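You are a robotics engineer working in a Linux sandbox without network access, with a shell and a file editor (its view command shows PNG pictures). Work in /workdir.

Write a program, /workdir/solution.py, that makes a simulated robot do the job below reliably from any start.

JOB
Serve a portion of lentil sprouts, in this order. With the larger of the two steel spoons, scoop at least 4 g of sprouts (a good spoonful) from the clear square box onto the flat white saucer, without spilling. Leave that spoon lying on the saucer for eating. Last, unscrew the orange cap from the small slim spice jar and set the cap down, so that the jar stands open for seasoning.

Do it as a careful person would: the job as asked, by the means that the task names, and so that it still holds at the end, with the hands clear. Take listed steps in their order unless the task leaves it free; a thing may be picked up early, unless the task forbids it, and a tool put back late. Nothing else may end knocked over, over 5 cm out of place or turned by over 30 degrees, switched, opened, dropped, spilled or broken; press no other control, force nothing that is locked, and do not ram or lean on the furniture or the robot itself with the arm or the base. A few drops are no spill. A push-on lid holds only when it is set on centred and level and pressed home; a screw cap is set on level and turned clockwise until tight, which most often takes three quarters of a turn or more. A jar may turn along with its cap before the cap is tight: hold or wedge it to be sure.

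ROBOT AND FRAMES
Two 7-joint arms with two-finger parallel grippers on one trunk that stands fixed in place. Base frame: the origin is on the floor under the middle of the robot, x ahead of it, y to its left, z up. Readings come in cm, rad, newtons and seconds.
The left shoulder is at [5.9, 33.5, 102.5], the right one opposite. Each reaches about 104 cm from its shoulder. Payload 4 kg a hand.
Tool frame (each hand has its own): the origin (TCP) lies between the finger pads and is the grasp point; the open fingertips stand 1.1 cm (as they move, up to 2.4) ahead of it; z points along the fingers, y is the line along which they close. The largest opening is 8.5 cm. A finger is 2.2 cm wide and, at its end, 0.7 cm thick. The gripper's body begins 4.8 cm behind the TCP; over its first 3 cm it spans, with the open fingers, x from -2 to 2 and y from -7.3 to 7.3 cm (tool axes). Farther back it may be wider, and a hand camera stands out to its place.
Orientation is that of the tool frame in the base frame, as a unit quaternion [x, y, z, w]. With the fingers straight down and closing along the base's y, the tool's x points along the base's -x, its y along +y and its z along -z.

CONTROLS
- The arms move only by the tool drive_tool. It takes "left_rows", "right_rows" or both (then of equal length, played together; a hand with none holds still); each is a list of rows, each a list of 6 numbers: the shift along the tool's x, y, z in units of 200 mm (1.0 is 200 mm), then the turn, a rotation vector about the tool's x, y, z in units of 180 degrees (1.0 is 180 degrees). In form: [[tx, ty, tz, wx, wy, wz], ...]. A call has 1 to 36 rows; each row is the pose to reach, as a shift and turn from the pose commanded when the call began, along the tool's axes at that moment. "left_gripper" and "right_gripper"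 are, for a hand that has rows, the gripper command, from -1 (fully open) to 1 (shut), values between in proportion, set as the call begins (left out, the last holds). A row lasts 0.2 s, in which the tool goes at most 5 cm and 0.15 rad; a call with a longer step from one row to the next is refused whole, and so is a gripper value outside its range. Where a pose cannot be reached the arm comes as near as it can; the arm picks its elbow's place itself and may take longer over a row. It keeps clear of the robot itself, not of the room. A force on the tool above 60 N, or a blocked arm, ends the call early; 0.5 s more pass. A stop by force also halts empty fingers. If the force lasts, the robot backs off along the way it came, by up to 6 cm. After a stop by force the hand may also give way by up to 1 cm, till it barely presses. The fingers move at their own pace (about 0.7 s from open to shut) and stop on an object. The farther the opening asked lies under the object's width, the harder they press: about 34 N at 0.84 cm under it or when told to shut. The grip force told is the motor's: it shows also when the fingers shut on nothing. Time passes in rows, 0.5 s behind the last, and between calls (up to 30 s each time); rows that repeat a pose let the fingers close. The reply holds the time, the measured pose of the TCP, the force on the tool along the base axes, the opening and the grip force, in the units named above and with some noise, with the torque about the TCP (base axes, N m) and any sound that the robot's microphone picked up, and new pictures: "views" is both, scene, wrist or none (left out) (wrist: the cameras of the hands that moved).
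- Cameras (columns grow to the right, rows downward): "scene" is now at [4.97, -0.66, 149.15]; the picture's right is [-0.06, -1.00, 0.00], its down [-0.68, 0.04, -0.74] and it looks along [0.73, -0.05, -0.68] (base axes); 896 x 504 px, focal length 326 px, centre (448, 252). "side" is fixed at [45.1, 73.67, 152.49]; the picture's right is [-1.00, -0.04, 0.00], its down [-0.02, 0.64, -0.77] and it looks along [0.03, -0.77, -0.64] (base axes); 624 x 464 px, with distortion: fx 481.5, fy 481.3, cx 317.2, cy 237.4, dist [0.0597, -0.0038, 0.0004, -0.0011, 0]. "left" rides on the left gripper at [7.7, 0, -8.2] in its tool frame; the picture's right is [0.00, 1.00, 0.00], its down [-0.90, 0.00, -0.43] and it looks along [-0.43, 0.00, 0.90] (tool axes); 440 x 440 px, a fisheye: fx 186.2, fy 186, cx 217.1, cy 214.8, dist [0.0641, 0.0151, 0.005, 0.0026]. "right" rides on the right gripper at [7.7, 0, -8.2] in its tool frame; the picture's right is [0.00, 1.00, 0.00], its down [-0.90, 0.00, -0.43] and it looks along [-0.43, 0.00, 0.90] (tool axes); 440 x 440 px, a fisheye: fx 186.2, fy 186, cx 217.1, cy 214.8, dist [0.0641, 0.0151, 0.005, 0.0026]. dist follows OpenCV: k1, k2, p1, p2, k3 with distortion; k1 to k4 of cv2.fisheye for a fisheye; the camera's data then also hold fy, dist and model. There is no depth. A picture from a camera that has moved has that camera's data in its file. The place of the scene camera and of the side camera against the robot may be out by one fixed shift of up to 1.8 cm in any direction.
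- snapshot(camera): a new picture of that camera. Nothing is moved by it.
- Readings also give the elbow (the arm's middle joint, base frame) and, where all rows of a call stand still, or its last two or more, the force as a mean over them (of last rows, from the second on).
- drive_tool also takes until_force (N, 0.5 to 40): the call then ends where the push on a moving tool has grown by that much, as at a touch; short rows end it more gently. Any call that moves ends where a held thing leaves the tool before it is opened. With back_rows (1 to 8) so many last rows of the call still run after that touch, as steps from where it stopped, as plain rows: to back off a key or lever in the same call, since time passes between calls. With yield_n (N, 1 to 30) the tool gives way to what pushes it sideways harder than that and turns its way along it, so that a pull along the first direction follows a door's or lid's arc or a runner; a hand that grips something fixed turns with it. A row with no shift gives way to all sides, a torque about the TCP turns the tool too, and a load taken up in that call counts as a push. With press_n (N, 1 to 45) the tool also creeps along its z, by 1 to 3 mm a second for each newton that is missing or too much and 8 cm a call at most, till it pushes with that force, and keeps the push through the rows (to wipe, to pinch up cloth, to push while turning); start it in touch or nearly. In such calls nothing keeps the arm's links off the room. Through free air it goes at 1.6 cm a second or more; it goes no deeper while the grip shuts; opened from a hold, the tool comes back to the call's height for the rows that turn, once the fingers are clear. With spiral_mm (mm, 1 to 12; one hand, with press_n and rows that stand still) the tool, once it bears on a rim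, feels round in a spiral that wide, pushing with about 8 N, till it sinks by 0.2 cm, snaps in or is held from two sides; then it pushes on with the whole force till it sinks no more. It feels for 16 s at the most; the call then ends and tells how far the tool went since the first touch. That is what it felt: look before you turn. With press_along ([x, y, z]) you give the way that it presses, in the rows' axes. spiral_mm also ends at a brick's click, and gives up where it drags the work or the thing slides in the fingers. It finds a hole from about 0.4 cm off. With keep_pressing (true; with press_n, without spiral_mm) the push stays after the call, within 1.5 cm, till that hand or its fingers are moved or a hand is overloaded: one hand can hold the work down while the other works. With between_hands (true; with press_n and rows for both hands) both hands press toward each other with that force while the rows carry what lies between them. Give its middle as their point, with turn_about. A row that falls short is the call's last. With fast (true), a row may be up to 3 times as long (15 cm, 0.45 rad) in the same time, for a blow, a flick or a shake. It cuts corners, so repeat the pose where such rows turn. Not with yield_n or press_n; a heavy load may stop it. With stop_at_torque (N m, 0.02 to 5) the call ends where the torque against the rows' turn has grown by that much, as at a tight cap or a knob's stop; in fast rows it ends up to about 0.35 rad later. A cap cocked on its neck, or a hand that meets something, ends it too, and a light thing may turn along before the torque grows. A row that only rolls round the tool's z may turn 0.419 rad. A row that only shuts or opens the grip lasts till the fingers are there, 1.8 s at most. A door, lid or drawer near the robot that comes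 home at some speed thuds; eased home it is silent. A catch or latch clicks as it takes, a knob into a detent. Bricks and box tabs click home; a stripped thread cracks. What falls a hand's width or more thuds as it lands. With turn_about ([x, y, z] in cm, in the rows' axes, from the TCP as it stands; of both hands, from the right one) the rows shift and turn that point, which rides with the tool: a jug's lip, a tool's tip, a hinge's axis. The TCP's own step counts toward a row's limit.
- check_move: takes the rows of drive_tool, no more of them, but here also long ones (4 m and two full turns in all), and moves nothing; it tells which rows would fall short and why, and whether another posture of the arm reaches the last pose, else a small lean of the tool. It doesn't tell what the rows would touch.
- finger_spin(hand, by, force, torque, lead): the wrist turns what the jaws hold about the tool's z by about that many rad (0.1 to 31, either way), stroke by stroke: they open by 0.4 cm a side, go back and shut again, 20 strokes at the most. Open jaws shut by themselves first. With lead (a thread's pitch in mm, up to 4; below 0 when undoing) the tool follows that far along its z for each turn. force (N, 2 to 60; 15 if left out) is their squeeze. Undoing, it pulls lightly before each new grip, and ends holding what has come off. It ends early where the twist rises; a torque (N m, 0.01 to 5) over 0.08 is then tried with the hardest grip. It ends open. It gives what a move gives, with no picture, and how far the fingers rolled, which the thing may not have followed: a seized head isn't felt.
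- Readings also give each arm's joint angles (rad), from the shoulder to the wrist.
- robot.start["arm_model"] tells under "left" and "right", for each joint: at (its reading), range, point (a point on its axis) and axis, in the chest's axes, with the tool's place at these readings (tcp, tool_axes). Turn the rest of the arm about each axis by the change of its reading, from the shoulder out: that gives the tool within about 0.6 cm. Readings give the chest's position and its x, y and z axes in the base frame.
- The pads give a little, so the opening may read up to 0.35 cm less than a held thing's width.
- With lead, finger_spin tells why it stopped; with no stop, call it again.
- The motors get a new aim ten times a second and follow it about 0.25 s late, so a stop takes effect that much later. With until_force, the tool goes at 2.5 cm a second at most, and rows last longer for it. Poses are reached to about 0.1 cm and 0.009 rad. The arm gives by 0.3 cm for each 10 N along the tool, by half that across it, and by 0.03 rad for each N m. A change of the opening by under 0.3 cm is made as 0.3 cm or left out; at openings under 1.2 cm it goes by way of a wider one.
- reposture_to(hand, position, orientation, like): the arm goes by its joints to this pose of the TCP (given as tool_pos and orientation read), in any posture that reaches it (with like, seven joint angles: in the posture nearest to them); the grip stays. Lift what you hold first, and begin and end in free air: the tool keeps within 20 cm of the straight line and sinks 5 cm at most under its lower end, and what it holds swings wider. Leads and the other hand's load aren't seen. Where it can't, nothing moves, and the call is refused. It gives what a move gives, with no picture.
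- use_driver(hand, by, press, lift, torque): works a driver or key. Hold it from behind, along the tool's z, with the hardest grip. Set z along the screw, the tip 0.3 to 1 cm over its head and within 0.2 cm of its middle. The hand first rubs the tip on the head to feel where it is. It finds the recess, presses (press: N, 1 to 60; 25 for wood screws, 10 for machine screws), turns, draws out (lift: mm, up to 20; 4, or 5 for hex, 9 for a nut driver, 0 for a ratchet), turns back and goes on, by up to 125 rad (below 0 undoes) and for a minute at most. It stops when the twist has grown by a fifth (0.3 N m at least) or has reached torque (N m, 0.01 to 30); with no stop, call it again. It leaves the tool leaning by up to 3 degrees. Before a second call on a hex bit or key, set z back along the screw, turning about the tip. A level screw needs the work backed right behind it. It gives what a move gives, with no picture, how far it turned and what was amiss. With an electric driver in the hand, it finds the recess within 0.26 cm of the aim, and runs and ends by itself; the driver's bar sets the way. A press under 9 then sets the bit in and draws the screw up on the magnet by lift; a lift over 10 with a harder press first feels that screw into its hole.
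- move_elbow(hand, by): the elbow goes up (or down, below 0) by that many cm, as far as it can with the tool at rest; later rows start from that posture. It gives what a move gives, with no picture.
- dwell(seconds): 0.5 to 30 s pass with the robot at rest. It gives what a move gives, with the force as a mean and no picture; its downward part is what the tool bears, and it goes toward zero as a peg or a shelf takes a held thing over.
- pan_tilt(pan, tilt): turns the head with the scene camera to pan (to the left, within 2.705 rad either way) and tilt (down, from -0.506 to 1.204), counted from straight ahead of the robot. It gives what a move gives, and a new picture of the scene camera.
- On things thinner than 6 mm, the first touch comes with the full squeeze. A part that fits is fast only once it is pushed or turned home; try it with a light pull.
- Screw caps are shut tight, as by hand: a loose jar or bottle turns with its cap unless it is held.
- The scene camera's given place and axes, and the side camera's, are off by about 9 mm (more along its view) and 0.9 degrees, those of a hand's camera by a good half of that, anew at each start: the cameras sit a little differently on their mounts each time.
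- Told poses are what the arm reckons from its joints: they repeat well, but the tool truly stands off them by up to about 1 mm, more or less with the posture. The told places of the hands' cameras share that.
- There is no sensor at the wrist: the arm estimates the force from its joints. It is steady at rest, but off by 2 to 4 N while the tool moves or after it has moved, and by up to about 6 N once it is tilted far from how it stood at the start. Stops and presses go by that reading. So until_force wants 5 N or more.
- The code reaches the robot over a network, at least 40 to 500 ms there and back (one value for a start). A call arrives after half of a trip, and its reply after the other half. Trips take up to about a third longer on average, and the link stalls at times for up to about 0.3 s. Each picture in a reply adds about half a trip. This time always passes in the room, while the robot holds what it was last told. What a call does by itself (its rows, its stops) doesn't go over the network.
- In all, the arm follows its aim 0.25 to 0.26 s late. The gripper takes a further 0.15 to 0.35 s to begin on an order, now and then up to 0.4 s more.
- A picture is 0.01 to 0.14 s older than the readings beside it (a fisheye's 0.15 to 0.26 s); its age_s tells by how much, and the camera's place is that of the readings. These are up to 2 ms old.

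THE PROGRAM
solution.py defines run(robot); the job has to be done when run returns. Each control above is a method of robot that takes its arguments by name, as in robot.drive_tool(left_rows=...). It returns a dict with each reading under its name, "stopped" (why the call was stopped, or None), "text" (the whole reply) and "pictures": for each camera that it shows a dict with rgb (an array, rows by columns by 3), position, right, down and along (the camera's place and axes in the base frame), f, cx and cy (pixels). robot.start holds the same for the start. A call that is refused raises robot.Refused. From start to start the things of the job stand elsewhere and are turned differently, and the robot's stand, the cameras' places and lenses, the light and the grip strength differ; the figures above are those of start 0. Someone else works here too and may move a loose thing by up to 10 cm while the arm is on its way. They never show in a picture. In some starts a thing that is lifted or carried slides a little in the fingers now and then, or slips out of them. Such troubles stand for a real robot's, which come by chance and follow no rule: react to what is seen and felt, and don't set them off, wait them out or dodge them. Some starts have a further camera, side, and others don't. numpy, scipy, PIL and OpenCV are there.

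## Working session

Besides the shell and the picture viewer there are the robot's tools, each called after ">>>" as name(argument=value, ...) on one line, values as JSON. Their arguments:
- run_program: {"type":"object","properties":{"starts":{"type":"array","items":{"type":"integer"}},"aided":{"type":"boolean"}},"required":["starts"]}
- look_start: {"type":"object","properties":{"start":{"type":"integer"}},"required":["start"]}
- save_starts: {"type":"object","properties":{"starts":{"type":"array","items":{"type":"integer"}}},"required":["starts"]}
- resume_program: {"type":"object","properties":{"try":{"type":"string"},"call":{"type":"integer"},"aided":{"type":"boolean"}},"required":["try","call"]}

Start 0 reads:
time: 0.0
left_tool_pos: [39.29, 23.9, 118.86]
left_orientation: [0.0, 1.0, 0.0, 0.001]
left_wrist_force: [0.0, 0.0, 0.0]
left_torque: [0.0, 0.0, 0.0]
left_grip_width: 8.51
left_grasp_force: 0.0
left_joint angles: [-0.23, 0.115, -0.576, 1.3, 0.065, 1.744, 2.808]
left_elbow: [10.2, 34.61, 144.3]
right_tool_pos: [35.96, -11.11, 118.93]
right_orientation: [0.0, 1.0, 0.0, 0.0]
right_wrist_force: [0.0, 0.0, 0.0]
right_torque: [0.0, 0.0, 0.0]
right_grip_width: 8.51
right_grasp_force: 0.1
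right_joint angles: [0.621, 0.148, -0.009, 1.237, 0.002, 1.756, 2.512]
right_elbow: [11.3, -29.82, 144.11]
chest position: [0.02, -0.01, 102.49]
chest axes: [[1.0, -0.0002, 0.0], [0.0002, 1.0, 0.0], [0.0, 0.0, 1.0]]
head pan, tilt: [-0.063, 0.744]
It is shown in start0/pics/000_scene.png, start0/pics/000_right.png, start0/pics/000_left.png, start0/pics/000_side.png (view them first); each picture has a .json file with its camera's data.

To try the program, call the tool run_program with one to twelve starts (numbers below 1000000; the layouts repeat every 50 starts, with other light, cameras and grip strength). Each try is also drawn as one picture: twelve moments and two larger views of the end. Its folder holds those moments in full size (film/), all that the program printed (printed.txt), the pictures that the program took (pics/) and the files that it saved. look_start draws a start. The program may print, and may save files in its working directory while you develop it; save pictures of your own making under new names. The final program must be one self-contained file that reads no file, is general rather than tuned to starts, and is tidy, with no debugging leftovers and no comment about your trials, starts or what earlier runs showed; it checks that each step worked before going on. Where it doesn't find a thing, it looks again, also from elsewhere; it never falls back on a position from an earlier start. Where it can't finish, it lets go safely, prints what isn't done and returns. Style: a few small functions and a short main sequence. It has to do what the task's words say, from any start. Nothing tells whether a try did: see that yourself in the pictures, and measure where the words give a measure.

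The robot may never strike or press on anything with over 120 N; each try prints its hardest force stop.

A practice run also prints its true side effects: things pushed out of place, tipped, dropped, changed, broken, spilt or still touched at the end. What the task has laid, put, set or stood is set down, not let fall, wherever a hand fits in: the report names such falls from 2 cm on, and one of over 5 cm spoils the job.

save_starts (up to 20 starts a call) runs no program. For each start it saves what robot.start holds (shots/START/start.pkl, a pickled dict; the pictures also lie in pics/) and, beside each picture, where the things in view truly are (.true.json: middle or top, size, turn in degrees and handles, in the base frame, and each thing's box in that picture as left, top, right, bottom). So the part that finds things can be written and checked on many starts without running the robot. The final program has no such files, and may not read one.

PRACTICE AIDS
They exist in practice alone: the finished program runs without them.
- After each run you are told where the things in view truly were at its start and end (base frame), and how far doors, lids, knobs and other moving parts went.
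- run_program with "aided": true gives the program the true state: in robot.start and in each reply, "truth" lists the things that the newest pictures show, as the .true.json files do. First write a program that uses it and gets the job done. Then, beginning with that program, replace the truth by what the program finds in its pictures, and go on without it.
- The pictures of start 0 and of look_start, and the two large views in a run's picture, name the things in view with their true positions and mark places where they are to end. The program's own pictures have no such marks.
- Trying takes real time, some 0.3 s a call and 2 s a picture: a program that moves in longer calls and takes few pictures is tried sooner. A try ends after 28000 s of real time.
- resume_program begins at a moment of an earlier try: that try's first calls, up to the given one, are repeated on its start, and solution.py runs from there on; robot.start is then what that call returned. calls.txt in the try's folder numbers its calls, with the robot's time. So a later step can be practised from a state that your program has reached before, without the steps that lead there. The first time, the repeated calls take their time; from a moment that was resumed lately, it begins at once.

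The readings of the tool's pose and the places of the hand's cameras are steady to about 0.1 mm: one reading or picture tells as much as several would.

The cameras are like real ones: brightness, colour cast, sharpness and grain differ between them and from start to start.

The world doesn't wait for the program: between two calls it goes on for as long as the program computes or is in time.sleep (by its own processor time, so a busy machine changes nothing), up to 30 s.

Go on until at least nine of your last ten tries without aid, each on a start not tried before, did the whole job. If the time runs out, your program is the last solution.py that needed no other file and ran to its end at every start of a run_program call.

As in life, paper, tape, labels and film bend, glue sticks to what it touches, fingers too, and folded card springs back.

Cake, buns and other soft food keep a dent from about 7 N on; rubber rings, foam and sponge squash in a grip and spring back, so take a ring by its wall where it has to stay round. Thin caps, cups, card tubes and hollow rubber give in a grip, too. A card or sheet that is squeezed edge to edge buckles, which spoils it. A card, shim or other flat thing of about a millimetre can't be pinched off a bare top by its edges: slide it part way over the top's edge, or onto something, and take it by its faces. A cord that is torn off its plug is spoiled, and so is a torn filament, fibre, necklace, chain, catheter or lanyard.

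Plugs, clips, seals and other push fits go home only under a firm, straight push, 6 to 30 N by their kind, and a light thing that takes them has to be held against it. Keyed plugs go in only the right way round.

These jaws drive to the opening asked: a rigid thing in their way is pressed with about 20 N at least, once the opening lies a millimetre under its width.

```bash
cd /workdir; ls -laR . | head -50; cat start0/pics/*.json; nproc; free -g; python3 -V; pip list 2>/dev/null
```

```text
.:
total 16
drwxr-xr-x  4 agent agent 4096 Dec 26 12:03 .
drwxr-xr-x 22 root  root  4096 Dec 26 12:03 ..
drwxr-xr-x  2 agent agent 4096 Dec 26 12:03 pics
drwxr-xr-x  3 agent agent 4096 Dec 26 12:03 start0

./pics:
total 8
drwxr-xr-x 2 agent agent 4096 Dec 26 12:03 .
drwxr-xr-x 4 agent agent 4096 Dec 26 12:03 ..

./start0:
total 12
drwxr-xr-x 3 agent agent 4096 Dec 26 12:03 .
drwxr-xr-x 4 agent agent 4096 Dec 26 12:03 ..
drwxr-xr-x 2 agent agent 4096 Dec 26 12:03 pics

./start0/pics:
total 1780
drwxr-xr-x 2 agent agent   4096 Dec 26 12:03 .
drwxr-xr-x 3 agent agent   4096 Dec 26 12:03 ..
-rw-r--r-- 1 agent agent    266 Jan  1  1970 000_left.json
-rw-r--r-- 1 agent agent 266938 Jan  1  1970 000_left.png
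-rw-r--r-- 1 agent agent    270 Jan  1  1970 000_right.json
-rw-r--r-- 1 agent agent 267898 Jan  1  1970 000_right.png
-rw-r--r-- 1 agent agent    195 Jan  1  1970 000_scene.json
-rw-r--r-- 1 agent agent 751619 Jan  1  1970 000_scene.png
-rw-r--r-- 1 agent agent    274 Jan  1  1970 000_side.json
-rw-r--r-- 1 agent agent 500501 Jan  1  1970 000_side.png
{"position": [31.69, 24.01, 126.99], "right": [0.0001, 1.0, -0.0008], "down": [0.9024, 0.0002, 0.431], "along": [0.431, -0.0008, -0.9024], "f": 186.2, "cx": 217.1, "cy": 214.8, "fy": 186.0, "dist": [0.0641, 0.0151, 0.005, 0.0026], "model": "fisheye", "age_s": 0.191}{"position": [28.16, -11.07, 127.15], "right": [0.0012, 1.0, -0.0012], "down": [0.9027, -0.0005, 0.4303], "along": [0.4303, -0.0015, -0.9027], "f": 186.2, "cx": 217.1, "cy": 214.8, "fy": 186.0, "dist": [0.0641, 0.0151, 0.005, 0.0026], "model": "fisheye", "age_s": 0.218}{"position": [4.97, -0.66, 149.15], "right": [-0.0628, -0.998, 0.0], "down": [-0.6756, 0.0425, -0.7361], "along": [0.7346, -0.0462, -0.6769], "f": 326.0, "cx": 448.0, "cy": 252.0, "age_s": 0.043}{"position": [45.1, 73.67, 152.49], "right": [-0.9994, -0.0356, 0.0], "down": [-0.0228, 0.642, -0.7664], "along": [0.0273, -0.7659, -0.6424], "f": 481.5, "cx": 317.2, "cy": 237.4, "fy": 481.3, "dist": [0.0597, -0.0038, 0.0004, -0.0011, 0], "model": "radial", "age_s": 0.072}2
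               total        used        free      shared  buff/cache   available
Mem:               3           0           3           0           0           3
Swap:              0           0           0
Python 3.13.15
```

View /workdir/start0/pics/000_scene.png

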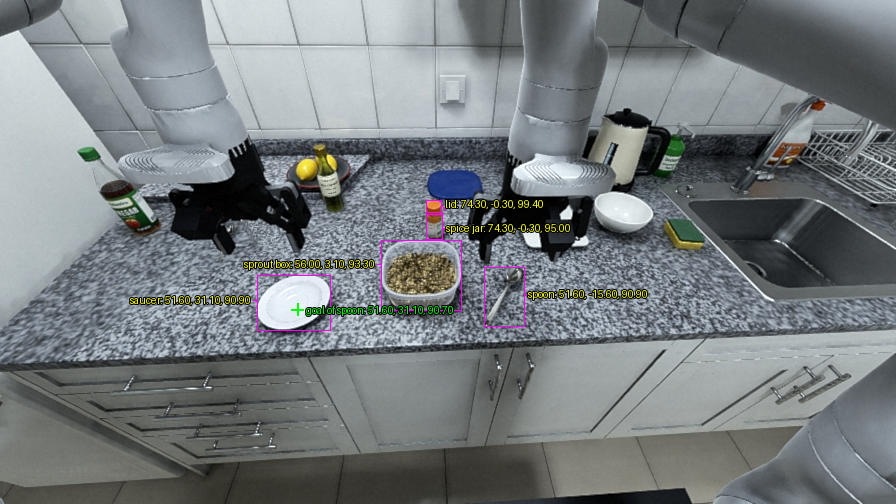

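View /workdir/start0/pics/000_right.png

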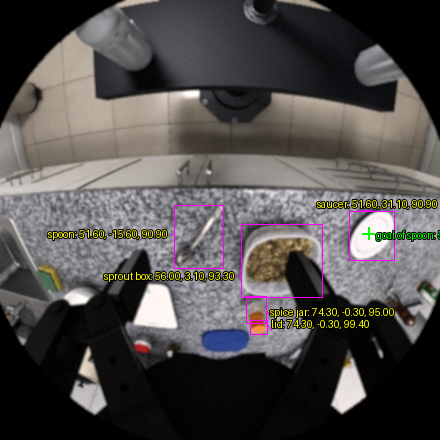

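View /workdir/start0/pics/000_left.png

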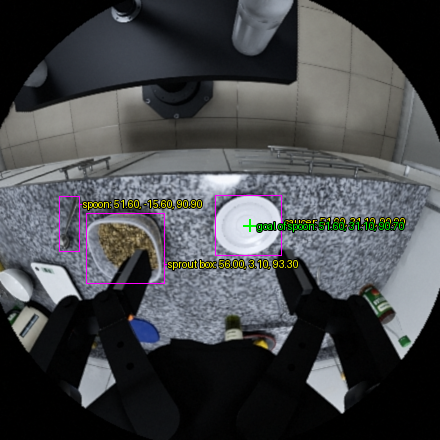

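View /workdir/start0/pics/000_side.png

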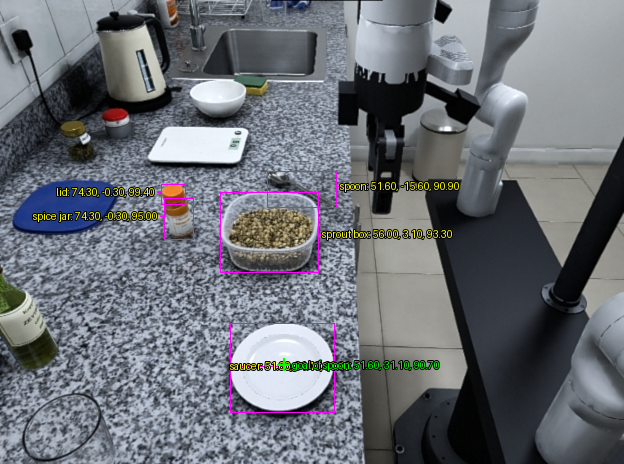

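>>> save_starts(starts=[0,1,2,3,4,5,6,7,8,9,10,11,12,13,14,15,16,17,18,19])

```text
shots/0: start.pkl, pics/000_scene.true.json, pics/000_right.true.json, pics/000_left.true.json, pics/000_side.true.json
shots/1: start.pkl, pics/000_scene.true.json, pics/000_right.true.json, pics/000_left.true.json, pics/000_side.true.json
shots/2: start.pkl, pics/000_scene.true.json, pics/000_right.true.json, pics/000_left.true.json, pics/000_side.true.json
shots/3: start.pkl, pics/000_scene.true.json, pics/000_right.true.json, pics/000_left.true.json, pics/000_side.true.json
shots/4: start.pkl, pics/000_scene.true.json, pics/000_right.true.json, pics/000_left.true.json, pics/000_side.true.json
shots/5: start.pkl, pics/000_scene.true.json, pics/000_right.true.json, pics/000_left.true.json, pics/000_side.true.json
shots/6: start.pkl, pics/000_scene.true.json, pics/000_right.true.json, pics/000_left.true.json, pics/000_side.true.json
shots/7: start.pkl, pics/000_scene.true.json, pics/000_right.true.json, pics/000_left.true.json, pics/000_side.true.json
shots/8: start.pkl, pics/000_scene.true.json, pics/000_right.true.json, pics/000_left.true.json, pics/000_side.true.json
shots/9: start.pkl, pics/000_scene.true.json, pics/000_right.true.json, pics/000_left.true.json, pics/000_side.true.json
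shots/10: start.pkl, pics/000_scene.true.json, pics/000_right.true.json, pics/000_left.true.json, pics/000_side.true.json
shots/11: start.pkl, pics/000_scene.true.json, pics/000_right.true.json, pics/000_left.true.json, pics/000_side.true.json
shots/12: start.pkl, pics/000_scene.true.json, pics/000_right.true.json, pics/000_left.true.json, pics/000_side.true.json
shots/13: start.pkl, pics/000_scene.true.json, pics/000_right.true.json, pics/000_left.true.json, pics/000_side.true.json
shots/14: start.pkl, pics/000_scene.true.json, pics/000_right.true.json, pics/000_left.true.json, pics/000_side.true.json
shots/15: start.pkl, pics/000_scene.true.json, pics/000_right.true.json, pics/000_left.true.json, pics/000_side.true.json
shots/16: start.pkl, pics/000_scene.true.json, pics/000_right.true.json, pics/000_left.true.json, pics/000_side.true.json
shots/17: start.pkl, pics/000_scene.true.json, pics/000_right.true.json, pics/000_left.true.json, pics/000_side.true.json
shots/18: start.pkl, pics/000_scene.true.json, pics/000_right.true.json, pics/000_left.true.json, pics/000_side.true.json
shots/19: start.pkl, pics/000_scene.true.json, pics/000_right.true.json, pics/000_left.true.json, pics/000_side.true.json
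```

```bash
cd /workdir; ls -R shots | head -40; python3 -c "
import numpy, scipy, cv2, PIL; print(numpy.__version__, scipy.__version__, cv2.__version__, PIL.__version__)"; python3 -c "import matplotlib; print('mpl')"; python3 -c "import sklearn"; python3 -c "import torch"
```

```text
shots:
0
1
10
11
12
13
14
15
16
17
18
19
2
3
4
5
6
7
8
9

shots/0:
pics
start.pkl

shots/0/pics:
000_left.json
000_left.png
000_left.true.json
000_right.json
000_right.png
000_right.true.json
000_scene.json
000_scene.png
000_scene.true.json
000_side.json
000_side.png
000_side.true.json

2.3.5 1.16.1 4.12.0 12.3.0Traceback (most recent call last):
  File "<string>", line 1, in <module>
    import matplotlib; print('mpl')
    ^^^^^^^^^^^^^^^^^
ModuleNotFoundError: No module named 'matplotlib'
Traceback (most recent call last):
  File "<string>", line 1, in <module>
    import sklearn
ModuleNotFoundError: No module named 'sklearn'
Traceback (most recent call last):
  File "<string>", line 1, in <module>
    import torch
ModuleNotFoundError: No module named 'torch'
```

>>> save_starts(starts=[20,21,22,23,24,25,26,27,28,29,30,31,32,33,34,35,36,37,38,39])

```text
shots/20: start.pkl, pics/000_scene.true.json, pics/000_right.true.json, pics/000_left.true.json, pics/000_side.true.json
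shots/21: start.pkl, pics/000_scene.true.json, pics/000_right.true.json, pics/000_left.true.json, pics/000_side.true.json
shots/22: start.pkl, pics/000_scene.true.json, pics/000_right.true.json, pics/000_left.true.json, pics/000_side.true.json
shots/23: start.pkl, pics/000_scene.true.json, pics/000_right.true.json, pics/000_left.true.json, pics/000_side.true.json
shots/24: start.pkl, pics/000_scene.true.json, pics/000_right.true.json, pics/000_left.true.json, pics/000_side.true.json
shots/25: start.pkl, pics/000_scene.true.json, pics/000_right.true.json, pics/000_left.true.json, pics/000_side.true.json
shots/26: start.pkl, pics/000_scene.true.json, pics/000_right.true.json, pics/000_left.true.json, pics/000_side.true.json
shots/27: start.pkl, pics/000_scene.true.json, pics/000_right.true.json, pics/000_left.true.json, pics/000_side.true.json
shots/28: start.pkl, pics/000_scene.true.json, pics/000_right.true.json, pics/000_left.true.json, pics/000_side.true.json
shots/29: start.pkl, pics/000_scene.true.json, pics/000_right.true.json, pics/000_left.true.json, pics/000_side.true.json
shots/30: start.pkl, pics/000_scene.true.json, pics/000_right.true.json, pics/000_left.true.json, pics/000_side.true.json
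shots/31: start.pkl, pics/000_scene.true.json, pics/000_right.true.json, pics/000_left.true.json, pics/000_side.true.json
shots/32: start.pkl, pics/000_scene.true.json, pics/000_right.true.json, pics/000_left.true.json, pics/000_side.true.json
shots/33: start.pkl, pics/000_scene.true.json, pics/000_right.true.json, pics/000_left.true.json, pics/000_side.true.json
shots/34: start.pkl, pics/000_scene.true.json, pics/000_right.true.json, pics/000_left.true.json, pics/000_side.true.json
shots/35: start.pkl, pics/000_scene.true.json, pics/000_right.true.json, pics/000_left.true.json, pics/000_side.true.json
shots/36: start.pkl, pics/000_scene.true.json, pics/000_right.true.json, pics/000_left.true.json, pics/000_side.true.json
shots/37: start.pkl, pics/000_scene.true.json, pics/000_right.true.json, pics/000_left.true.json, pics/000_side.true.json
shots/38: start.pkl, pics/000_scene.true.json, pics/000_right.true.json, pics/000_left.true.json, pics/000_side.true.json
shots/39: start.pkl, pics/000_scene.true.json, pics/000_right.true.json, pics/000_left.true.json, pics/000_side.true.json
```

```bash
cd /workdir; cat shots/0/pics/000_scene.true.json; echo; python3 -c "
import pickle
d=pickle.load(open('shots/0/start.pkl','rb'))
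for k,v in d.items():
    if k=='pictures':
        for c,p in v.items(): print(c,{a:(b.shape if hasattr(b,'shape') else b) for a,b in p.items()})
    else: print(k,repr(v))
"
```

```text
{"time_s": 0.0, "things": [{"name": "spoon", "centre": [51.6, -15.6, 90.9], "size": [18.9, 3.9, 1.8], "yaw": -35.0, "tilt": 0, "foot_top_z": [90.0, 91.8], "handles": [[49.4, -14.1, 90.8]], "box": [484, 267, 524, 326]}, {"name": "sprout box", "centre": [56.0, 3.1, 93.3], "size": [17.6, 17.6, 6.6], "yaw": -90.0, "tilt": 0, "foot_top_z": [90.0, 96.6], "box": [381, 240, 461, 310]}, {"name": "saucer", "centre": [51.6, 31.1, 90.9], "size": [15.0, 15.0, 1.9], "yaw": 74.0, "tilt": 0, "foot_top_z": [90.0, 91.9], "box": [257, 275, 330, 330]}, {"name": "spice jar", "centre": [74.3, -0.3, 95.0], "size": [4.3, 4.3, 10.0], "yaw": -140.0, "tilt": 0, "foot_top_z": [90.0, 100.0], "box": [426, 212, 442, 239]}, {"name": "lid", "centre": [74.3, -0.3, 99.4], "size": [3.9, 3.9, 1.8], "yaw": -140.0, "tilt": 0, "foot_top_z": [98.5, 100.3], "box": [426, 200, 441, 214]}]}
stopped None
text 'time: 0.0\nleft_tool_pos: [39.29, 23.9, 118.86]\nleft_orientation: [0.0, 1.0, 0.0, 0.001]\nleft_wrist_force: [0.0, 0.0, 0.0]\nleft_torque: [0.0, 0.0, 0.0]\nleft_grip_width: 8.51\nleft_grasp_force: 0.0\nleft_joint angles: [-0.23, 0.115, -0.576, 1.3, 0.065, 1.744, 2.808]\nleft_elbow: [10.2, 34.61, 144.3]\nright_tool_pos: [35.96, -11.11, 118.93]\nright_orientation: [0.0, 1.0, 0.0, 0.0]\nright_wrist_force: [0.0, 0.0, 0.0]\nright_torque: [0.0, 0.0, 0.0]\nright_grip_width: 8.51\nright_grasp_force: 0.1\nright_joint angles: [0.621, 0.148, -0.009, 1.237, 0.002, 1.756, 2.512]\nright_elbow: [11.3, -29.82, 144.11]\nchest position: [0.02, -0.01, 102.49]\nchest axes: [[1.0, -0.0002, 0.0], [0.0002, 1.0, 0.0], [0.0, 0.0, 1.0]]\nhead pan, tilt: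 [-0.063, 0.744]'
time 0.0
left_tool_pos [39.29, 23.9, 118.86]
left_orientation [0.0, 1.0, 0.0, 0.001]
left_wrist_force [0.0, 0.0, 0.0]
left_torque [0.0, 0.0, 0.0]
left_grip_width 8.51
left_grasp_force 0.0
left_joint angles [-0.23, 0.115, -0.576, 1.3, 0.065, 1.744, 2.808]
left_elbow [10.2, 34.61, 144.3]
right_tool_pos [35.96, -11.11, 118.93]
right_orientation [0.0, 1.0, 0.0, 0.0]
right_wrist_force [0.0, 0.0, 0.0]
right_torque [0.0, 0.0, 0.0]
right_grip_width 8.51
right_grasp_force 0.1
right_joint angles [0.621, 0.148, -0.009, 1.237, 0.002, 1.756, 2.512]
right_elbow [11.3, -29.82, 144.11]
chest position [0.02, -0.01, 102.49]
chest axes [[1.0, -0.0002, 0.0], [0.0002, 1.0, 0.0], [0.0, 0.0, 1.0]]
head pan, tilt [-0.063, 0.744]
scene {'position': (3,), 'right': (3,), 'down': (3,), 'along': (3,), 'f': 326.0, 'cx': 448.0, 'cy': 252.0, 'age_s': 0.043, 'rgb': (504, 896, 3)}
right {'position': (3,), 'right': (3,), 'down': (3,), 'along': (3,), 'f': 186.2, 'cx': 217.1, 'cy': 214.8, 'fy': 186.0, 'dist': (4,), 'model': 'fisheye', 'age_s': 0.218, 'rgb': (440, 440, 3)}
left {'position': (3,), 'right': (3,), 'down': (3,), 'along': (3,), 'f': 186.2, 'cx': 217.1, 'cy': 214.8, 'fy': 186.0, 'dist': (4,), 'model': 'fisheye', 'age_s': 0.191, 'rgb': (440, 440, 3)}
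side {'position': (3,), 'right': (3,), 'down': (3,), 'along': (3,), 'f': 481.5, 'cx': 317.2, 'cy': 237.4, 'fy': 481.3, 'dist': (5,), 'model': 'radial', 'age_s': 0.072, 'rgb': (464, 624, 3)}
arm_model {'left': {'at': [-0.23038, 0.11449, -0.57648, 1.3001, 0.06388, 1.74358, 2.80893], 'range': [[-3.05433, 3.05433], [-2.19911, 2.19911], [-3.05433, 3.05433], [0.03491, 2.53073], [-3.05433, 3.05433], [-2.04204, 2.04204], [-3.05433, 3.05433]], 'point': [[6.0, 33.0, -12.84], [5.88, 33.52, 0.0], [8.07, 34.69, 20.9], [10.2, 34.64, 41.84], [29.39, 27.35, 45.5], [39.24, 23.93, 47.33], [39.27, 23.92, 30.59]], 'axis': [[0.0, 0.0, -1.0], [-0.2284, 0.9736, 0.0], [0.1112, 0.0261, 0.9935], [0.3357, 0.9399, -0.0622], [0.931, -0.3211, 0.1734], [0.3259, 0.9454, 0.0006], [0.0016, 0.0001, -1.0]], 'slides': [False, False, False, False, False, False, False], 'tcp': [39.29, 23.92, 16.38], 'tool_axes': [[-1.0, -0.0007, -0.0016], [-0.0007, 1.0, 0.0001], [0.0016, 0.0001, -1.0]]}, 'right': {'at': [0.62081, 0.14783, -0.0089, 1.23831, 0.00175, 1.7551, 2.51188], 'range': [[-3.05433, 3.05433], [-2.19911, 2.19911], [-3.05433, 3.05433], [0.03491, 2.53073], [-3.05433, 3.05433], [-2.04204, 2.04204], [-3.05433, 3.05433]], 'point': [[6.0, -33.0, -12.84], [6.31, -33.44, 0.0], [9.2, -32.15, 20.81], [11.35, -29.84, 41.62], [27.54, -17.26, 45.45], [35.94, -11.12, 47.39], [35.94, -11.1, 30.65]], 'axis': [[0.0, 0.0, 1.0], [-0.5817, 0.8134, 0.0], [-0.1198, -0.0857, -0.9891], [-0.5888, 0.8083, 0.0013], [-0.7947, -0.5786, -0.1837], [-0.5886, 0.8085, -0.0004], [-0.0006, 0.0001, 1.0]], 'slides': [False, False, False, False, False, False, False], 'tcp': [35.95, -11.1, 16.44], 'tool_axes': [[-1.0, 0.0005, -0.0006], [0.0005, 1.0, 0.0], [0.0006, -0.0001, -1.0]]}}
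```

```bash
cd /workdir; cat > ls_truth.py <<'E'
import json,pickle,glob,sys,os
for s in range(50):
    if not os.path.exists(f'shots/{s}'): continue
    T={}
    for f in glob.glob(f'shots/{s}/pics/*.true.json'):
        for t in json.load(open(f))['things']: T[t['name']]=t
    d=pickle.load(open(f'shots/{s}/start.pkl','rb'))
    print(s,' | '.join(f"{k} {t['centre']} y{t['yaw']:.0f}" for k,t in sorted(T.items()) if k!='lid'), d['left_tool_pos'],d['right_tool_pos'],d['chest position'][2],d['head pan, tilt'], len(d['pictures']))
    if s<6: print('    ',{k:t['size'] for k,t in T.items()})
E
python3 ls_truth.py
python3 -c "
from PIL import Image
for g in range(2):
    W=Image.new('RGB',(896*2,504*3))
    for i in range(6):
        W.paste(Image.open(f'shots/{g*6+i}/pics/000_scene.png'),((i%2)*896,(i//2)*504))
    W.save(f'/tmp/m{g}.png')
"
```

```text
0 saucer [51.6, 31.1, 90.9] y74 | spice jar [74.3, -0.3, 95.0] y-140 | spoon [51.6, -15.6, 90.9] y-35 | sprout box [56.0, 3.1, 93.3] y-90 [39.29, 23.9, 118.86] [35.96, -11.11, 118.93] 102.49 [-0.063, 0.744] 4
     {'spoon': [18.9, 3.9, 1.8], 'sprout box': [17.6, 17.6, 6.6], 'saucer': [15.0, 15.0, 1.9], 'spice jar': [4.3, 4.3, 10.0], 'lid': [3.9, 3.9, 1.8]}
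1 bottle cap [78.4, 24.3, 108.6] y-70 | oil bottle [78.4, 24.3, 99.6] y-70 | saucer [46.0, 17.6, 90.9] y-90 | spice jar [69.1, -4.6, 95.0] y-101 | spoon [43.3, -37.5, 90.9] y51 | sprout box [44.3, -5.7, 93.3] y-139 | tumbler [65.0, 40.6, 94.6] y-90 [43.09, 16.07, 114.87] [32.9, -18.13, 121.24] 102.49 [-0.079, 0.75] 4
     {'spoon': [18.9, 3.9, 1.8], 'sprout box': [17.6, 17.6, 6.6], 'saucer': [15.0, 15.0, 1.9], 'spice jar': [4.3, 4.3, 10.0], 'lid': [3.9, 3.9, 1.8], 'bottle cap': [2.9, 2.9, 2.0], 'tumbler': [8.0, 7.8, 9.2], 'oil bottle': [5.3, 5.3, 19.3]}
2 bottle cap [83.4, 19.3, 108.6] y-70 | oil bottle [83.4, 19.3, 99.6] y-70 | saucer [48.0, 17.0, 90.9] y-90 | spice jar [73.9, 19.1, 95.0] y-93 | spoon [42.6, -33.3, 90.9] y-77 | sprout box [49.1, -6.4, 93.3] y-32 | tumbler [67.0, 40.0, 94.6] y-90 [42.05, 18.69, 114.63] [36.25, -10.09, 120.6] 102.47 [0.014, 0.902] 4
     {'spoon': [18.9, 3.9, 1.8], 'sprout box': [17.6, 17.6, 6.6], 'saucer': [15.0, 15.0, 1.9], 'spice jar': [4.3, 4.3, 10.0], 'lid': [3.9, 3.9, 1.8], 'tumbler': [8.0, 7.8, 9.2], 'bottle cap': [2.9, 2.9, 2.0], 'oil bottle': [5.3, 5.3, 19.3]}Traceback (most recent call last):
  File "/workdir/ls_truth.py", line 8, in <module>
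    print(s,' | '.join(f"{k} {t['centre']} y{t['yaw']:.0f}" for k,t in sorted(T.items()) if k!='lid'), d['left_tool_pos'],d['right_tool_pos'],d['chest position'][2],d['head pan, tilt'], len(d['pictures']))
            ~~~~~~~~~~^^^^^^^^^^^^^^^^^^^^^^^^^^^^^^^^^^^^^^^^^^^^^^^^^^^^^^^^^^^^^^^^^^^^^^^^^^^^^^^
  File "/workdir/ls_truth.py", line 8, in <genexpr>
    print(s,' | '.join(f"{k} {t['centre']} y{t['yaw']:.0f}" for k,t in sorted(T.items()) if k!='lid'), d['left_tool_pos'],d['right_tool_pos'],d['chest position'][2],d['head pan, tilt'], len(d['pictures']))
                                             ~^^^^^^^
KeyError: 'yaw'
```

View /tmp/m0.png

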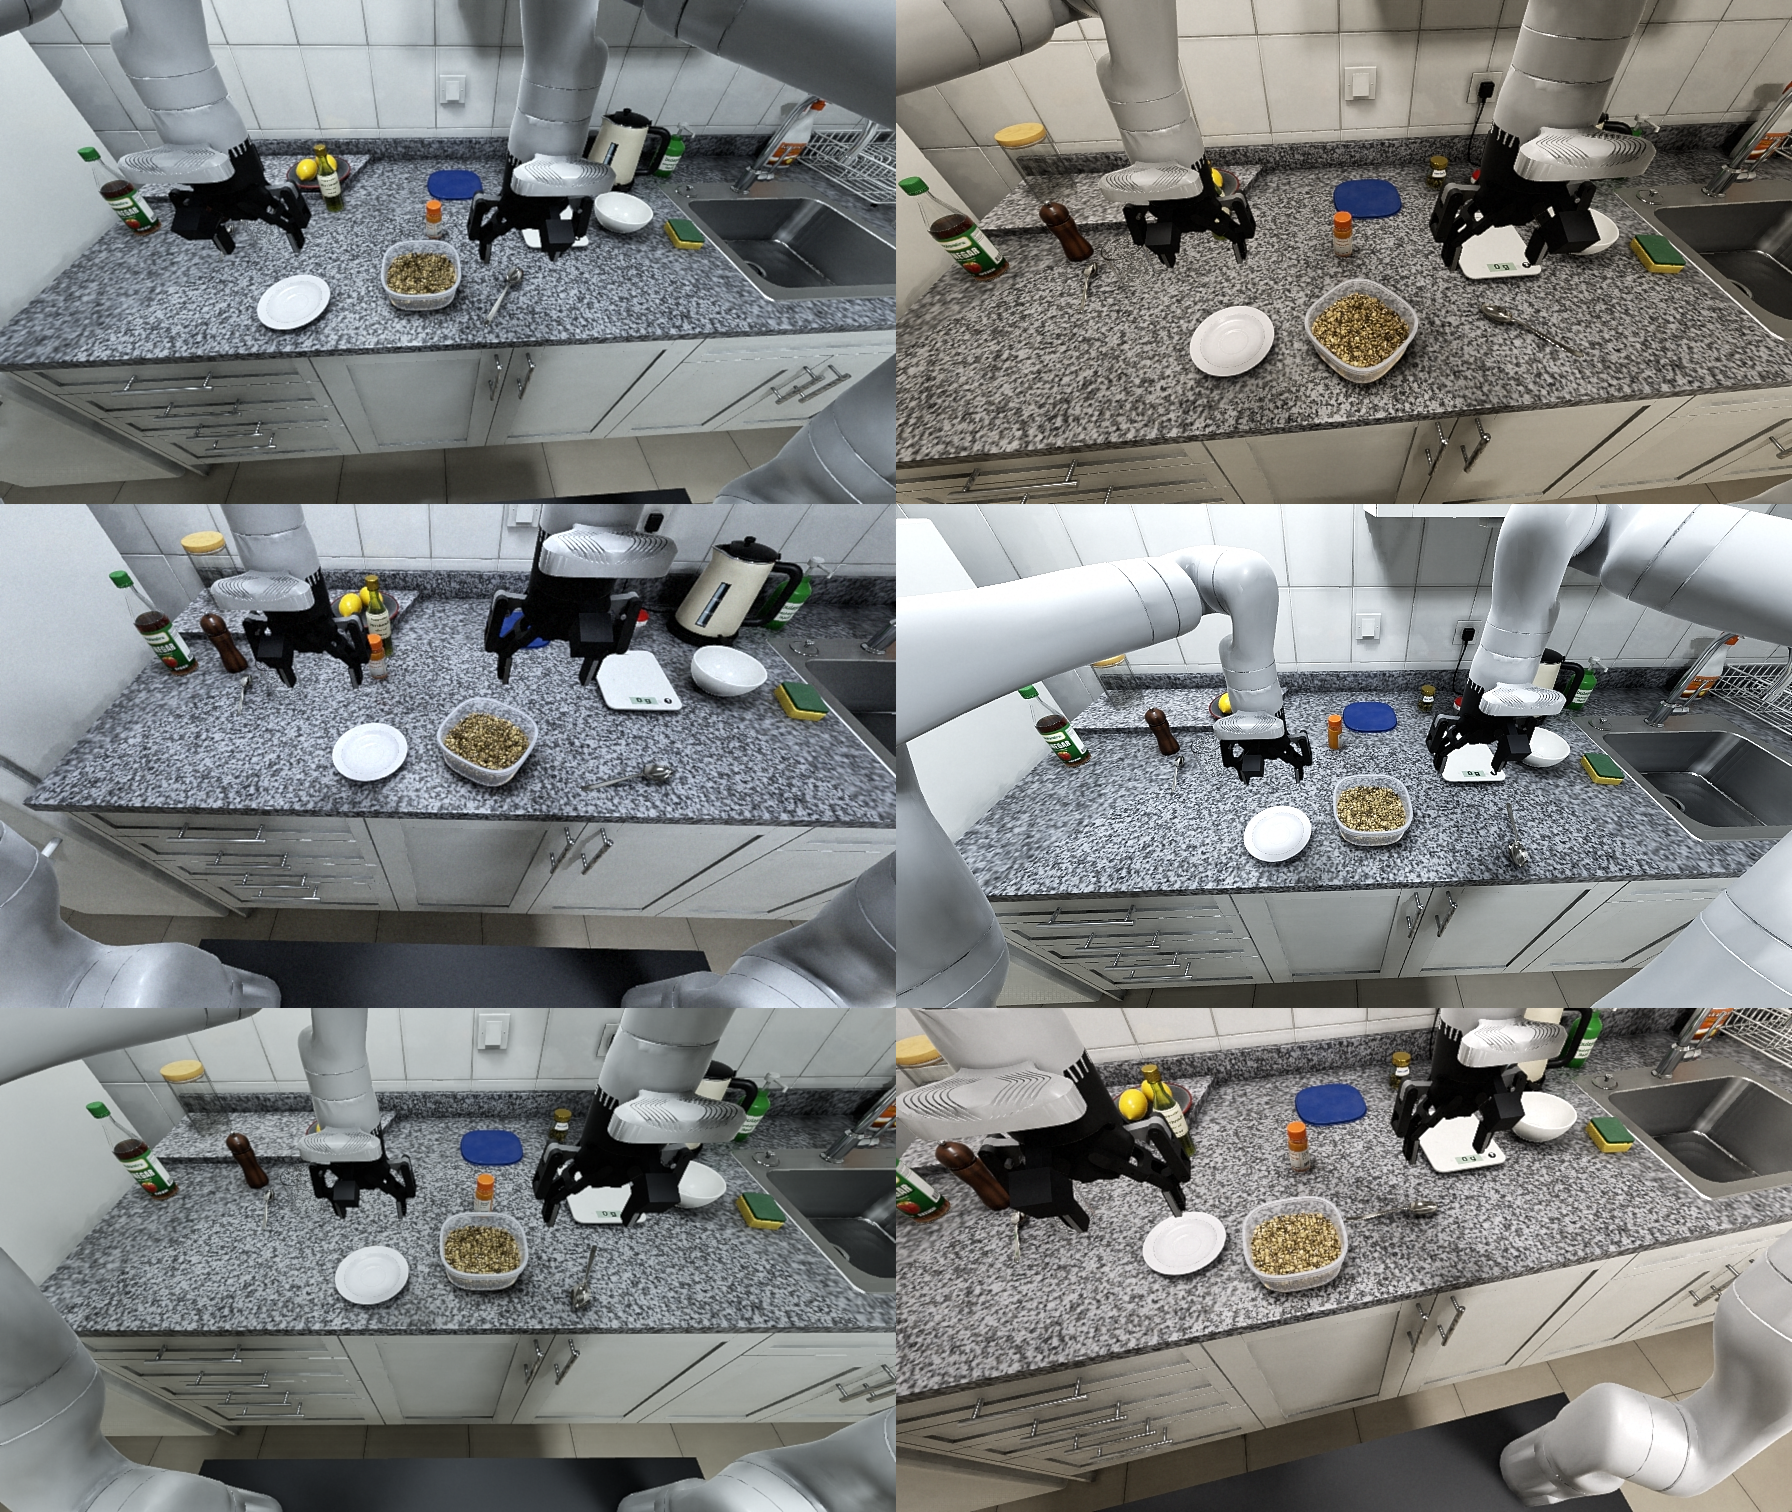

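```bash
cd /workdir; cat > ls_truth.py <<'E'
import json,pickle,glob,sys,os
names={}
for s in range(50):
    if not os.path.exists(f'shots/{s}'): continue
    T={}
    for f in glob.glob(f'shots/{s}/pics/*.true.json'):
        for t in json.load(open(f))['things']: T[t['name']]=t
    d=pickle.load(open(f'shots/{s}/start.pkl','rb'))
    for k,t in T.items(): names.setdefault(k,set()).add(tuple(t.get('size',[]))+tuple(t.get('foot_top_z',[])))
    print(s,' | '.join(f"{k[:7]} {T[k]['centre'][:2]} y{T[k].get('yaw',0):.0f}" for k in ['saucer','sprout box','spoon','spice jar'] if k in T), '| oil',T.get('oil bottle',{}).get('centre'),'tum',T.get('tumbler',{}).get('centre'), d['pictures']['scene']['f'], d['pictures']['right']['f'],d['pictures']['right']['rgb'].shape[:2], len(d['pictures']))
for k,v in names.items(): print(k,v)
E
python3 ls_truth.py; cat shots/3/pics/000_scene.true.json
```

```text
0 saucer [51.6, 31.1] y74 | sprout  [56.0, 3.1] y-90 | spoon [51.6, -15.6] y-35 | spice j [74.3, -0.3] y-140 | oil None tum None 326.0 186.2 (440, 440) 4
1 saucer [46.0, 17.6] y-90 | sprout  [44.3, -5.7] y-139 | spoon [43.3, -37.5] y51 | spice j [69.1, -4.6] y-101 | oil [78.4, 24.3, 99.6] tum [65.0, 40.6, 94.6] 371.4 186.2 (440, 440) 4
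2 saucer [48.0, 17.0] y-90 | sprout  [49.1, -6.4] y-32 | spoon [42.6, -33.3] y-77 | spice j [73.9, 19.1] y-93 | oil [83.4, 19.3, 99.6] tum [67.0, 40.0, 94.6] 346.8 186.2 (440, 440) 4
3 saucer [47.0, 12.5] y110 | sprout  [51.0, -8.9] y-90 | spoon [45.8, -41.4] y162 | spice j [79.3, -0.9] y62 | oil [83.4, 24.3, 99.6] tum [70.0, 33.1, 94.6] 311.2 186.2 (440, 440) 4
4 saucer [46.9, 15.7] y61 | sprout  [51.0, -7.1] y-90 | spoon [47.0, -28.8] y153 | spice j [66.5, -8.5] y179 | oil [83.4, 24.3, 99.6] tum [70.0, 34.9, 94.6] 343.0 186.2 (440, 440) 4
5 saucer [54.1, 18.1] y111 | sprout  [47.1, -2.0] y-90 | spoon [53.2, -22.0] y-95 | spice j [72.0, -6.5] y-147 | oil None tum None 371.0 186.2 (440, 440) 4
6 saucer [45.1, 29.7] y-92 | sprout  [50.3, 3.6] y-164 | spoon [55.8, -20.7] y171 | spice j [58.6, 37.3] y79 | oil None tum [65.0, 48.1, 94.6] 333.8 186.2 (440, 440) 4
7 saucer [43.2, 30.3] y-123 | sprout  [48.3, 4.7] y-75 | spoon [46.0, -14.1] y172 | spice j [65.8, 31.5] y-47 | oil None tum [70.0, 43.6, 94.6] 401.1 186.2 (440, 440) 4
8 saucer [52.7, 28.3] y71 | sprout  [43.4, 3.0] y-90 | spoon [47.7, -11.8] y177 | spice j [71.5, 13.1] y-130 | oil None tum None 309.3 186.2 (440, 440) 4
9 saucer [46.0, 18.7] y-90 | sprout  [46.5, -2.6] y-119 | spoon [42.2, -37.8] y69 | spice j [70.7, -2.3] y93 | oil None tum None 358.9 186.2 (440, 440) 4
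10 saucer [47.5, 19.5] y136 | sprout  [50.5, -6.7] y86 | spoon [76.8, -22.8] y-102 | spice j [78.8, 23.0] y51 | oil None tum None 403.8 186.2 (440, 440) 4
11 saucer [51.8, 20.0] y-87 | sprout  [57.4, -1.5] y90 | spoon [52.6, -20.7] y39 | spice j [73.9, -2.1] y-117 | oil None tum [75.0, 39.1, 94.6] 316.6 186.2 (440, 440) 4
12 saucer [46.5, 26.2] y79 | sprout  [48.0, 3.4] y-170 | spoon [37.3, -21.8] y-36 | spice j [66.7, 13.6] y54 | oil None tum None 411.5 186.2 (440, 440) 4
13 saucer [47.7, 30.7] y6 | sprout  [43.5, 7.3] y174 | spoon [50.2, -8.1] y-171 | spice j [62.9, 18.0] y-16 | oil None tum None 393.6 186.2 (440, 440) 4
14 saucer [46.3, 24.1] y-87 | sprout  [51.0, 1.9] y178 | spoon [71.6, -18.4] y-14 | spice j [83.1, 15.3] y58 | oil None tum None 363.0 186.2 (440, 440) 4
15 saucer [44.8, 28.7] y-175 | sprout  [45.8, 1.9] y-86 | spoon [58.0, -15.8] y-145 | spice j [72.1, 2.0] y178 | oil [78.4, 29.3, 99.6] tum [65.0, 43.1, 94.6] 365.2 186.2 (440, 440) 4
16 saucer [45.0, 33.2] y3 | sprout  [43.2, 10.8] y-98 | spoon [61.6, -14.2] y-123 | spice j [65.8, 17.3] y8 | oil None tum None 364.7 186.2 (440, 440) 4
17 saucer [42.0, 27.2] y110 | sprout  [46.0, 6.2] y-90 | spoon [63.0, -14.9] y88 | spice j [64.1, 23.5] y-111 | oil None tum None 332.5 186.2 (440, 440) 4
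18 saucer [57.3, 17.6] y83 | sprout  [56.0, -2.1] y-90 | spoon [56.0, -32.3] y-55 | spice j [83.3, 19.5] y94 | oil None tum None 322.0 186.2 (440, 440) 4
19 saucer [48.6, 28.7] y118 | sprout  [53.5, 6.4] y81 | spoon [50.5, -22.3] y-150 | spice j [72.3, -1.5] y-16 | oil [83.4, 19.3, 99.6] tum [70.0, 45.2, 94.6] 305.4 186.2 (440, 440) 4
20 saucer [54.1, 16.2] y-167 | sprout  [51.6, -9.0] y-29 | spoon [50.4, -39.3] y102 | spice j [75.4, 13.1] y130 | oil [83.4, 24.3, 99.6] tum [70.0, 38.9, 94.6] 324.7 186.2 (440, 440) 4
21 saucer [49.6, 16.1] y113 | sprout  [51.0, -5.1] y-90 | spoon [42.4, -31.5] y-40 | spice j [74.2, 23.8] y-16 | oil [83.4, 24.3, 99.6] tum [70.0, 36.9, 94.6] 311.8 186.2 (440, 440) 4
22 saucer [56.0, 15.9] y-26 | sprout  [56.0, -5.3] y-90 | spoon [49.1, -30.3] y-104 | spice j [73.1, -2.2] y-179 | oil None tum None 405.2 186.2 (440, 440) 4
23 saucer [53.6, 21.6] y90 | sprout  [50.0, 3.0] y-90 | spoon [65.4, -18.0] y138 | spice j [61.0, 34.0] y127 | oil None tum [69.0, 45.0, 94.6] 392.7 186.2 (440, 440) 4
24 saucer [50.0, 24.6] y7 | sprout  [44.6, -0.3] y-2 | spoon [46.6, -15.5] y-178 | spice j [74.5, 2.5] y-109 | oil None tum None 328.8 186.2 (440, 440) 4
25 saucer [53.3, 20.7] y158 | sprout  [59.1, -1.2] y175 | spoon [50.9, -32.8] y175 | spice j [85.2, 11.0] y68 | oil None tum None 319.8 186.2 (440, 440) 4
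26 saucer [56.8, 22.7] y71 | sprout  [55.7, -2.8] y-29 | spoon [57.3, -26.3] y-110 | spice j [85.1, 18.4] y-104 | oil None tum None 309.7 186.2 (440, 440) 4
27 saucer [47.8, 17.8] y-85 | sprout  [56.0, -3.5] y-90 | spoon [58.5, -26.2] y97 | spice j [70.5, 14.0] y133 | oil None tum [75.0, 38.5, 94.6] 314.2 186.2 (440, 440) 4
28 saucer [53.5, 25.9] y-129 | sprout  [48.0, 3.0] y-90 | spoon [65.0, -16.0] y18 | spice j [61.0, 11.0] y4 | oil None tum [67.0, 45.0, 94.6] 353.9 186.2 (440, 440) 4
29 saucer [47.0, 24.2] y-128 | sprout  [43.1, 3.0] y-90 | spoon [61.5, -14.3] y-71 | spice j [71.5, 12.1] y-17 | oil None tum [62.1, 45.0, 94.6] 345.5 186.2 (440, 440) 4
30 saucer [52.5, 28.2] y-86 | sprout  [49.2, 4.9] y91 | spoon [48.5, -15.8] y-143 | spice j [70.4, 22.6] y-168 | oil None tum None 305.0 186.2 (440, 440) 4
31 saucer [45.6, 24.1] y-47 | sprout  [46.0, -2.2] y-90 | spoon [44.6, -27.9] y-146 | spice j [72.0, 11.0] y-152 | oil None tum None 379.5 186.2 (440, 440) 4
32 saucer [48.7, 23.4] y0 | sprout  [56.0, -0.4] y-90 | spoon [49.4, -30.0] y118 | spice j [80.6, 20.0] y97 | oil None tum None 387.2 186.2 (440, 440) 4
33 saucer [46.0, 15.5] y-90 | sprout  [46.0, -3.5] y-90 | spoon [39.4, -34.8] y-174 | spice j [66.5, 3.2] y20 | oil None tum None 383.4 186.2 (440, 440) 4
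34 saucer [50.3, 25.7] y-179 | sprout  [49.4, 5.6] y-1 | spoon [57.4, -17.0] y-92 | spice j [74.2, 32.6] y62 | oil None tum [62.9, 40.0, 94.6] 373.3 186.2 (440, 440) 4
35 saucer [46.9, 21.7] y-163 | sprout  [46.0, -0.8] y-90 | spoon [37.1, -19.2] y-24 | spice j [64.4, 1.9] y-23 | oil [78.4, 24.3, 99.6] tum [65.0, 41.2, 94.6] 374.5 186.2 (440, 440) 4
36 saucer [47.0, 25.0] y-4 | sprout  [46.0, 1.8] y-90 | spoon [36.8, -26.3] y150 | spice j [68.5, 17.3] y68 | oil None tum None 338.6 186.2 (440, 440) 4
37 saucer [47.0, 24.2] y-1 | sprout  [50.5, 5.0] y-178 | spoon [45.0, -26.2] y113 | spice j [77.5, 6.9] y150 | oil None tum None 330.2 186.2 (440, 440) 4
38 saucer [44.4, 24.5] y99 | sprout  [50.8, -2.0] y161 | spoon [45.1, -18.0] y174 | spice j [73.7, 21.4] y153 | oil None tum None 306.7 186.2 (440, 440) 4
39 saucer [55.7, 19.8] y-108 | sprout  [51.4, -7.4] y-162 | spoon [50.6, -28.8] y154 | spice j [71.7, 23.9] y148 | oil [83.4, 24.3, 99.6] tum [70.0, 37.1, 94.6] 332.2 186.2 (440, 440) 4
spoon {(18.9, 3.9, 1.8, 90.0, 91.8)}
sprout box {(17.6, 17.6, 6.6, 90.0, 96.6)}
saucer {(15.0, 15.0, 1.9, 90.0, 91.9)}
spice jar {(4.3, 4.3, 10.0, 90.0, 100.0)}
lid {(3.9, 3.9, 1.8, 98.5, 100.3)}
bottle cap {(2.9, 2.9, 2.0, 107.6, 109.6)}
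tumbler {(8.0, 7.8, 9.2, 90.0, 99.2)}
oil bottle {(5.3, 5.3, 19.3, 90.0, 109.3)}
kitchen scale tare button {()}
kitchen scale {(17.0, 22.0, 1.8, 90.0, 91.8)}
teaspoon {(14.0, 2.9, 1.4, 90.0, 91.4)}
top counter drawer {()}
cereal bowl {(15.0, 14.8, 6.8, 90.0, 96.8)}
sponge {()}
{"time_s": 0.0, "things": [{"name": "spoon", "centre": [45.8, -41.4, 90.9], "size": [18.9, 3.9, 1.8], "yaw": 162.0, "tilt": 0, "foot_top_z": [90.0, 91.8], "handles": [[48.3, -42.2, 90.8]], "box": [610, 299, 632, 363]}, {"name": "sprout box", "centre": [51.0, -8.9, 93.3], "size": [17.6, 17.6, 6.6], "yaw": -90.0, "tilt": 0, "foot_top_z": [90.0, 96.6], "box": [437, 270, 517, 342]}, {"name": "saucer", "centre": [47.0, 12.5, 90.9], "size": [15.0, 15.0, 1.9], "yaw": 110.0, "tilt": 0, "foot_top_z": [90.0, 91.9], "box": [348, 302, 415, 358]}, {"name": "spice jar", "centre": [79.3, -0.9, 95.0], "size": [4.3, 4.3, 10.0], "yaw": 62.0, "tilt": 0, "foot_top_z": [90.0, 100.0], "box": [432, 221, 446, 246]}, {"name": "lid", "centre": [79.3, -0.9, 99.4], "size": [3.9, 3.9, 1.8], "yaw": 62.0, "tilt": 0, "foot_top_z": [98.5, 100.3], "box": [432, 211, 446, 223]}, {"name": "tumbler", "centre": [70.0, 33.1, 94.6], "size": [8.0, 7.8, 9.2], "yaw": -90.0, "tilt": 0, "foot_top_z": [90.0, 99.2], "box": [295, 231, 332, 274]}, {"name": "kitchen scale tare button", "centre": [63.9, -43.7, 91.9], "handles": [[63.9, -43.7, 92.1]], "moves": "slides", "axis": [0.0, 0.0, -1.0], "now": -0.0, "shut_open": [0.0, 0.2]}, {"name": "bottle cap", "centre": [83.4, 24.3, 108.6], "size": [2.9, 2.9, 2.0], "yaw": -70.0, "tilt": 0, "foot_top_z": [107.6, 109.6]}, {"name": "oil bottle", "centre": [83.4, 24.3, 99.6], "size": [5.3, 5.3, 19.3], "yaw": -70.0, "tilt": 0, "foot_top_z": [90.0, 109.3]}, {"name": "kitchen scale", "centre": [72.5, -38.2, 90.9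], "size": [17.0, 22.0, 1.8], "yaw": -90.0, "tilt": 0, "foot_top_z": [90.0, 91.8], "box": [531, 228, 610, 278]}]}
```

```bash
cd /workdir; python3 -c "
from PIL import Image
L=[10,14,6,13,28,34]
W=Image.new('RGB',(896*2,504*3))
for i,s in enumerate(L):
    W.paste(Image.open(f'shots/{s}/pics/000_scene.png'),((i%2)*896,(i//2)*504))
W.save(f'/tmp/m0.png')
W=Image.new('RGB',(624*3,464*2))
for i,s in enumerate([10,2,6,13,21,34]):
    W.paste(Image.open(f'shots/{s}/pics/000_side.png'),((i%3)*624,(i//3)*464))
W.save(f'/tmp/m1.png')
"
```

```text
(no output)
```

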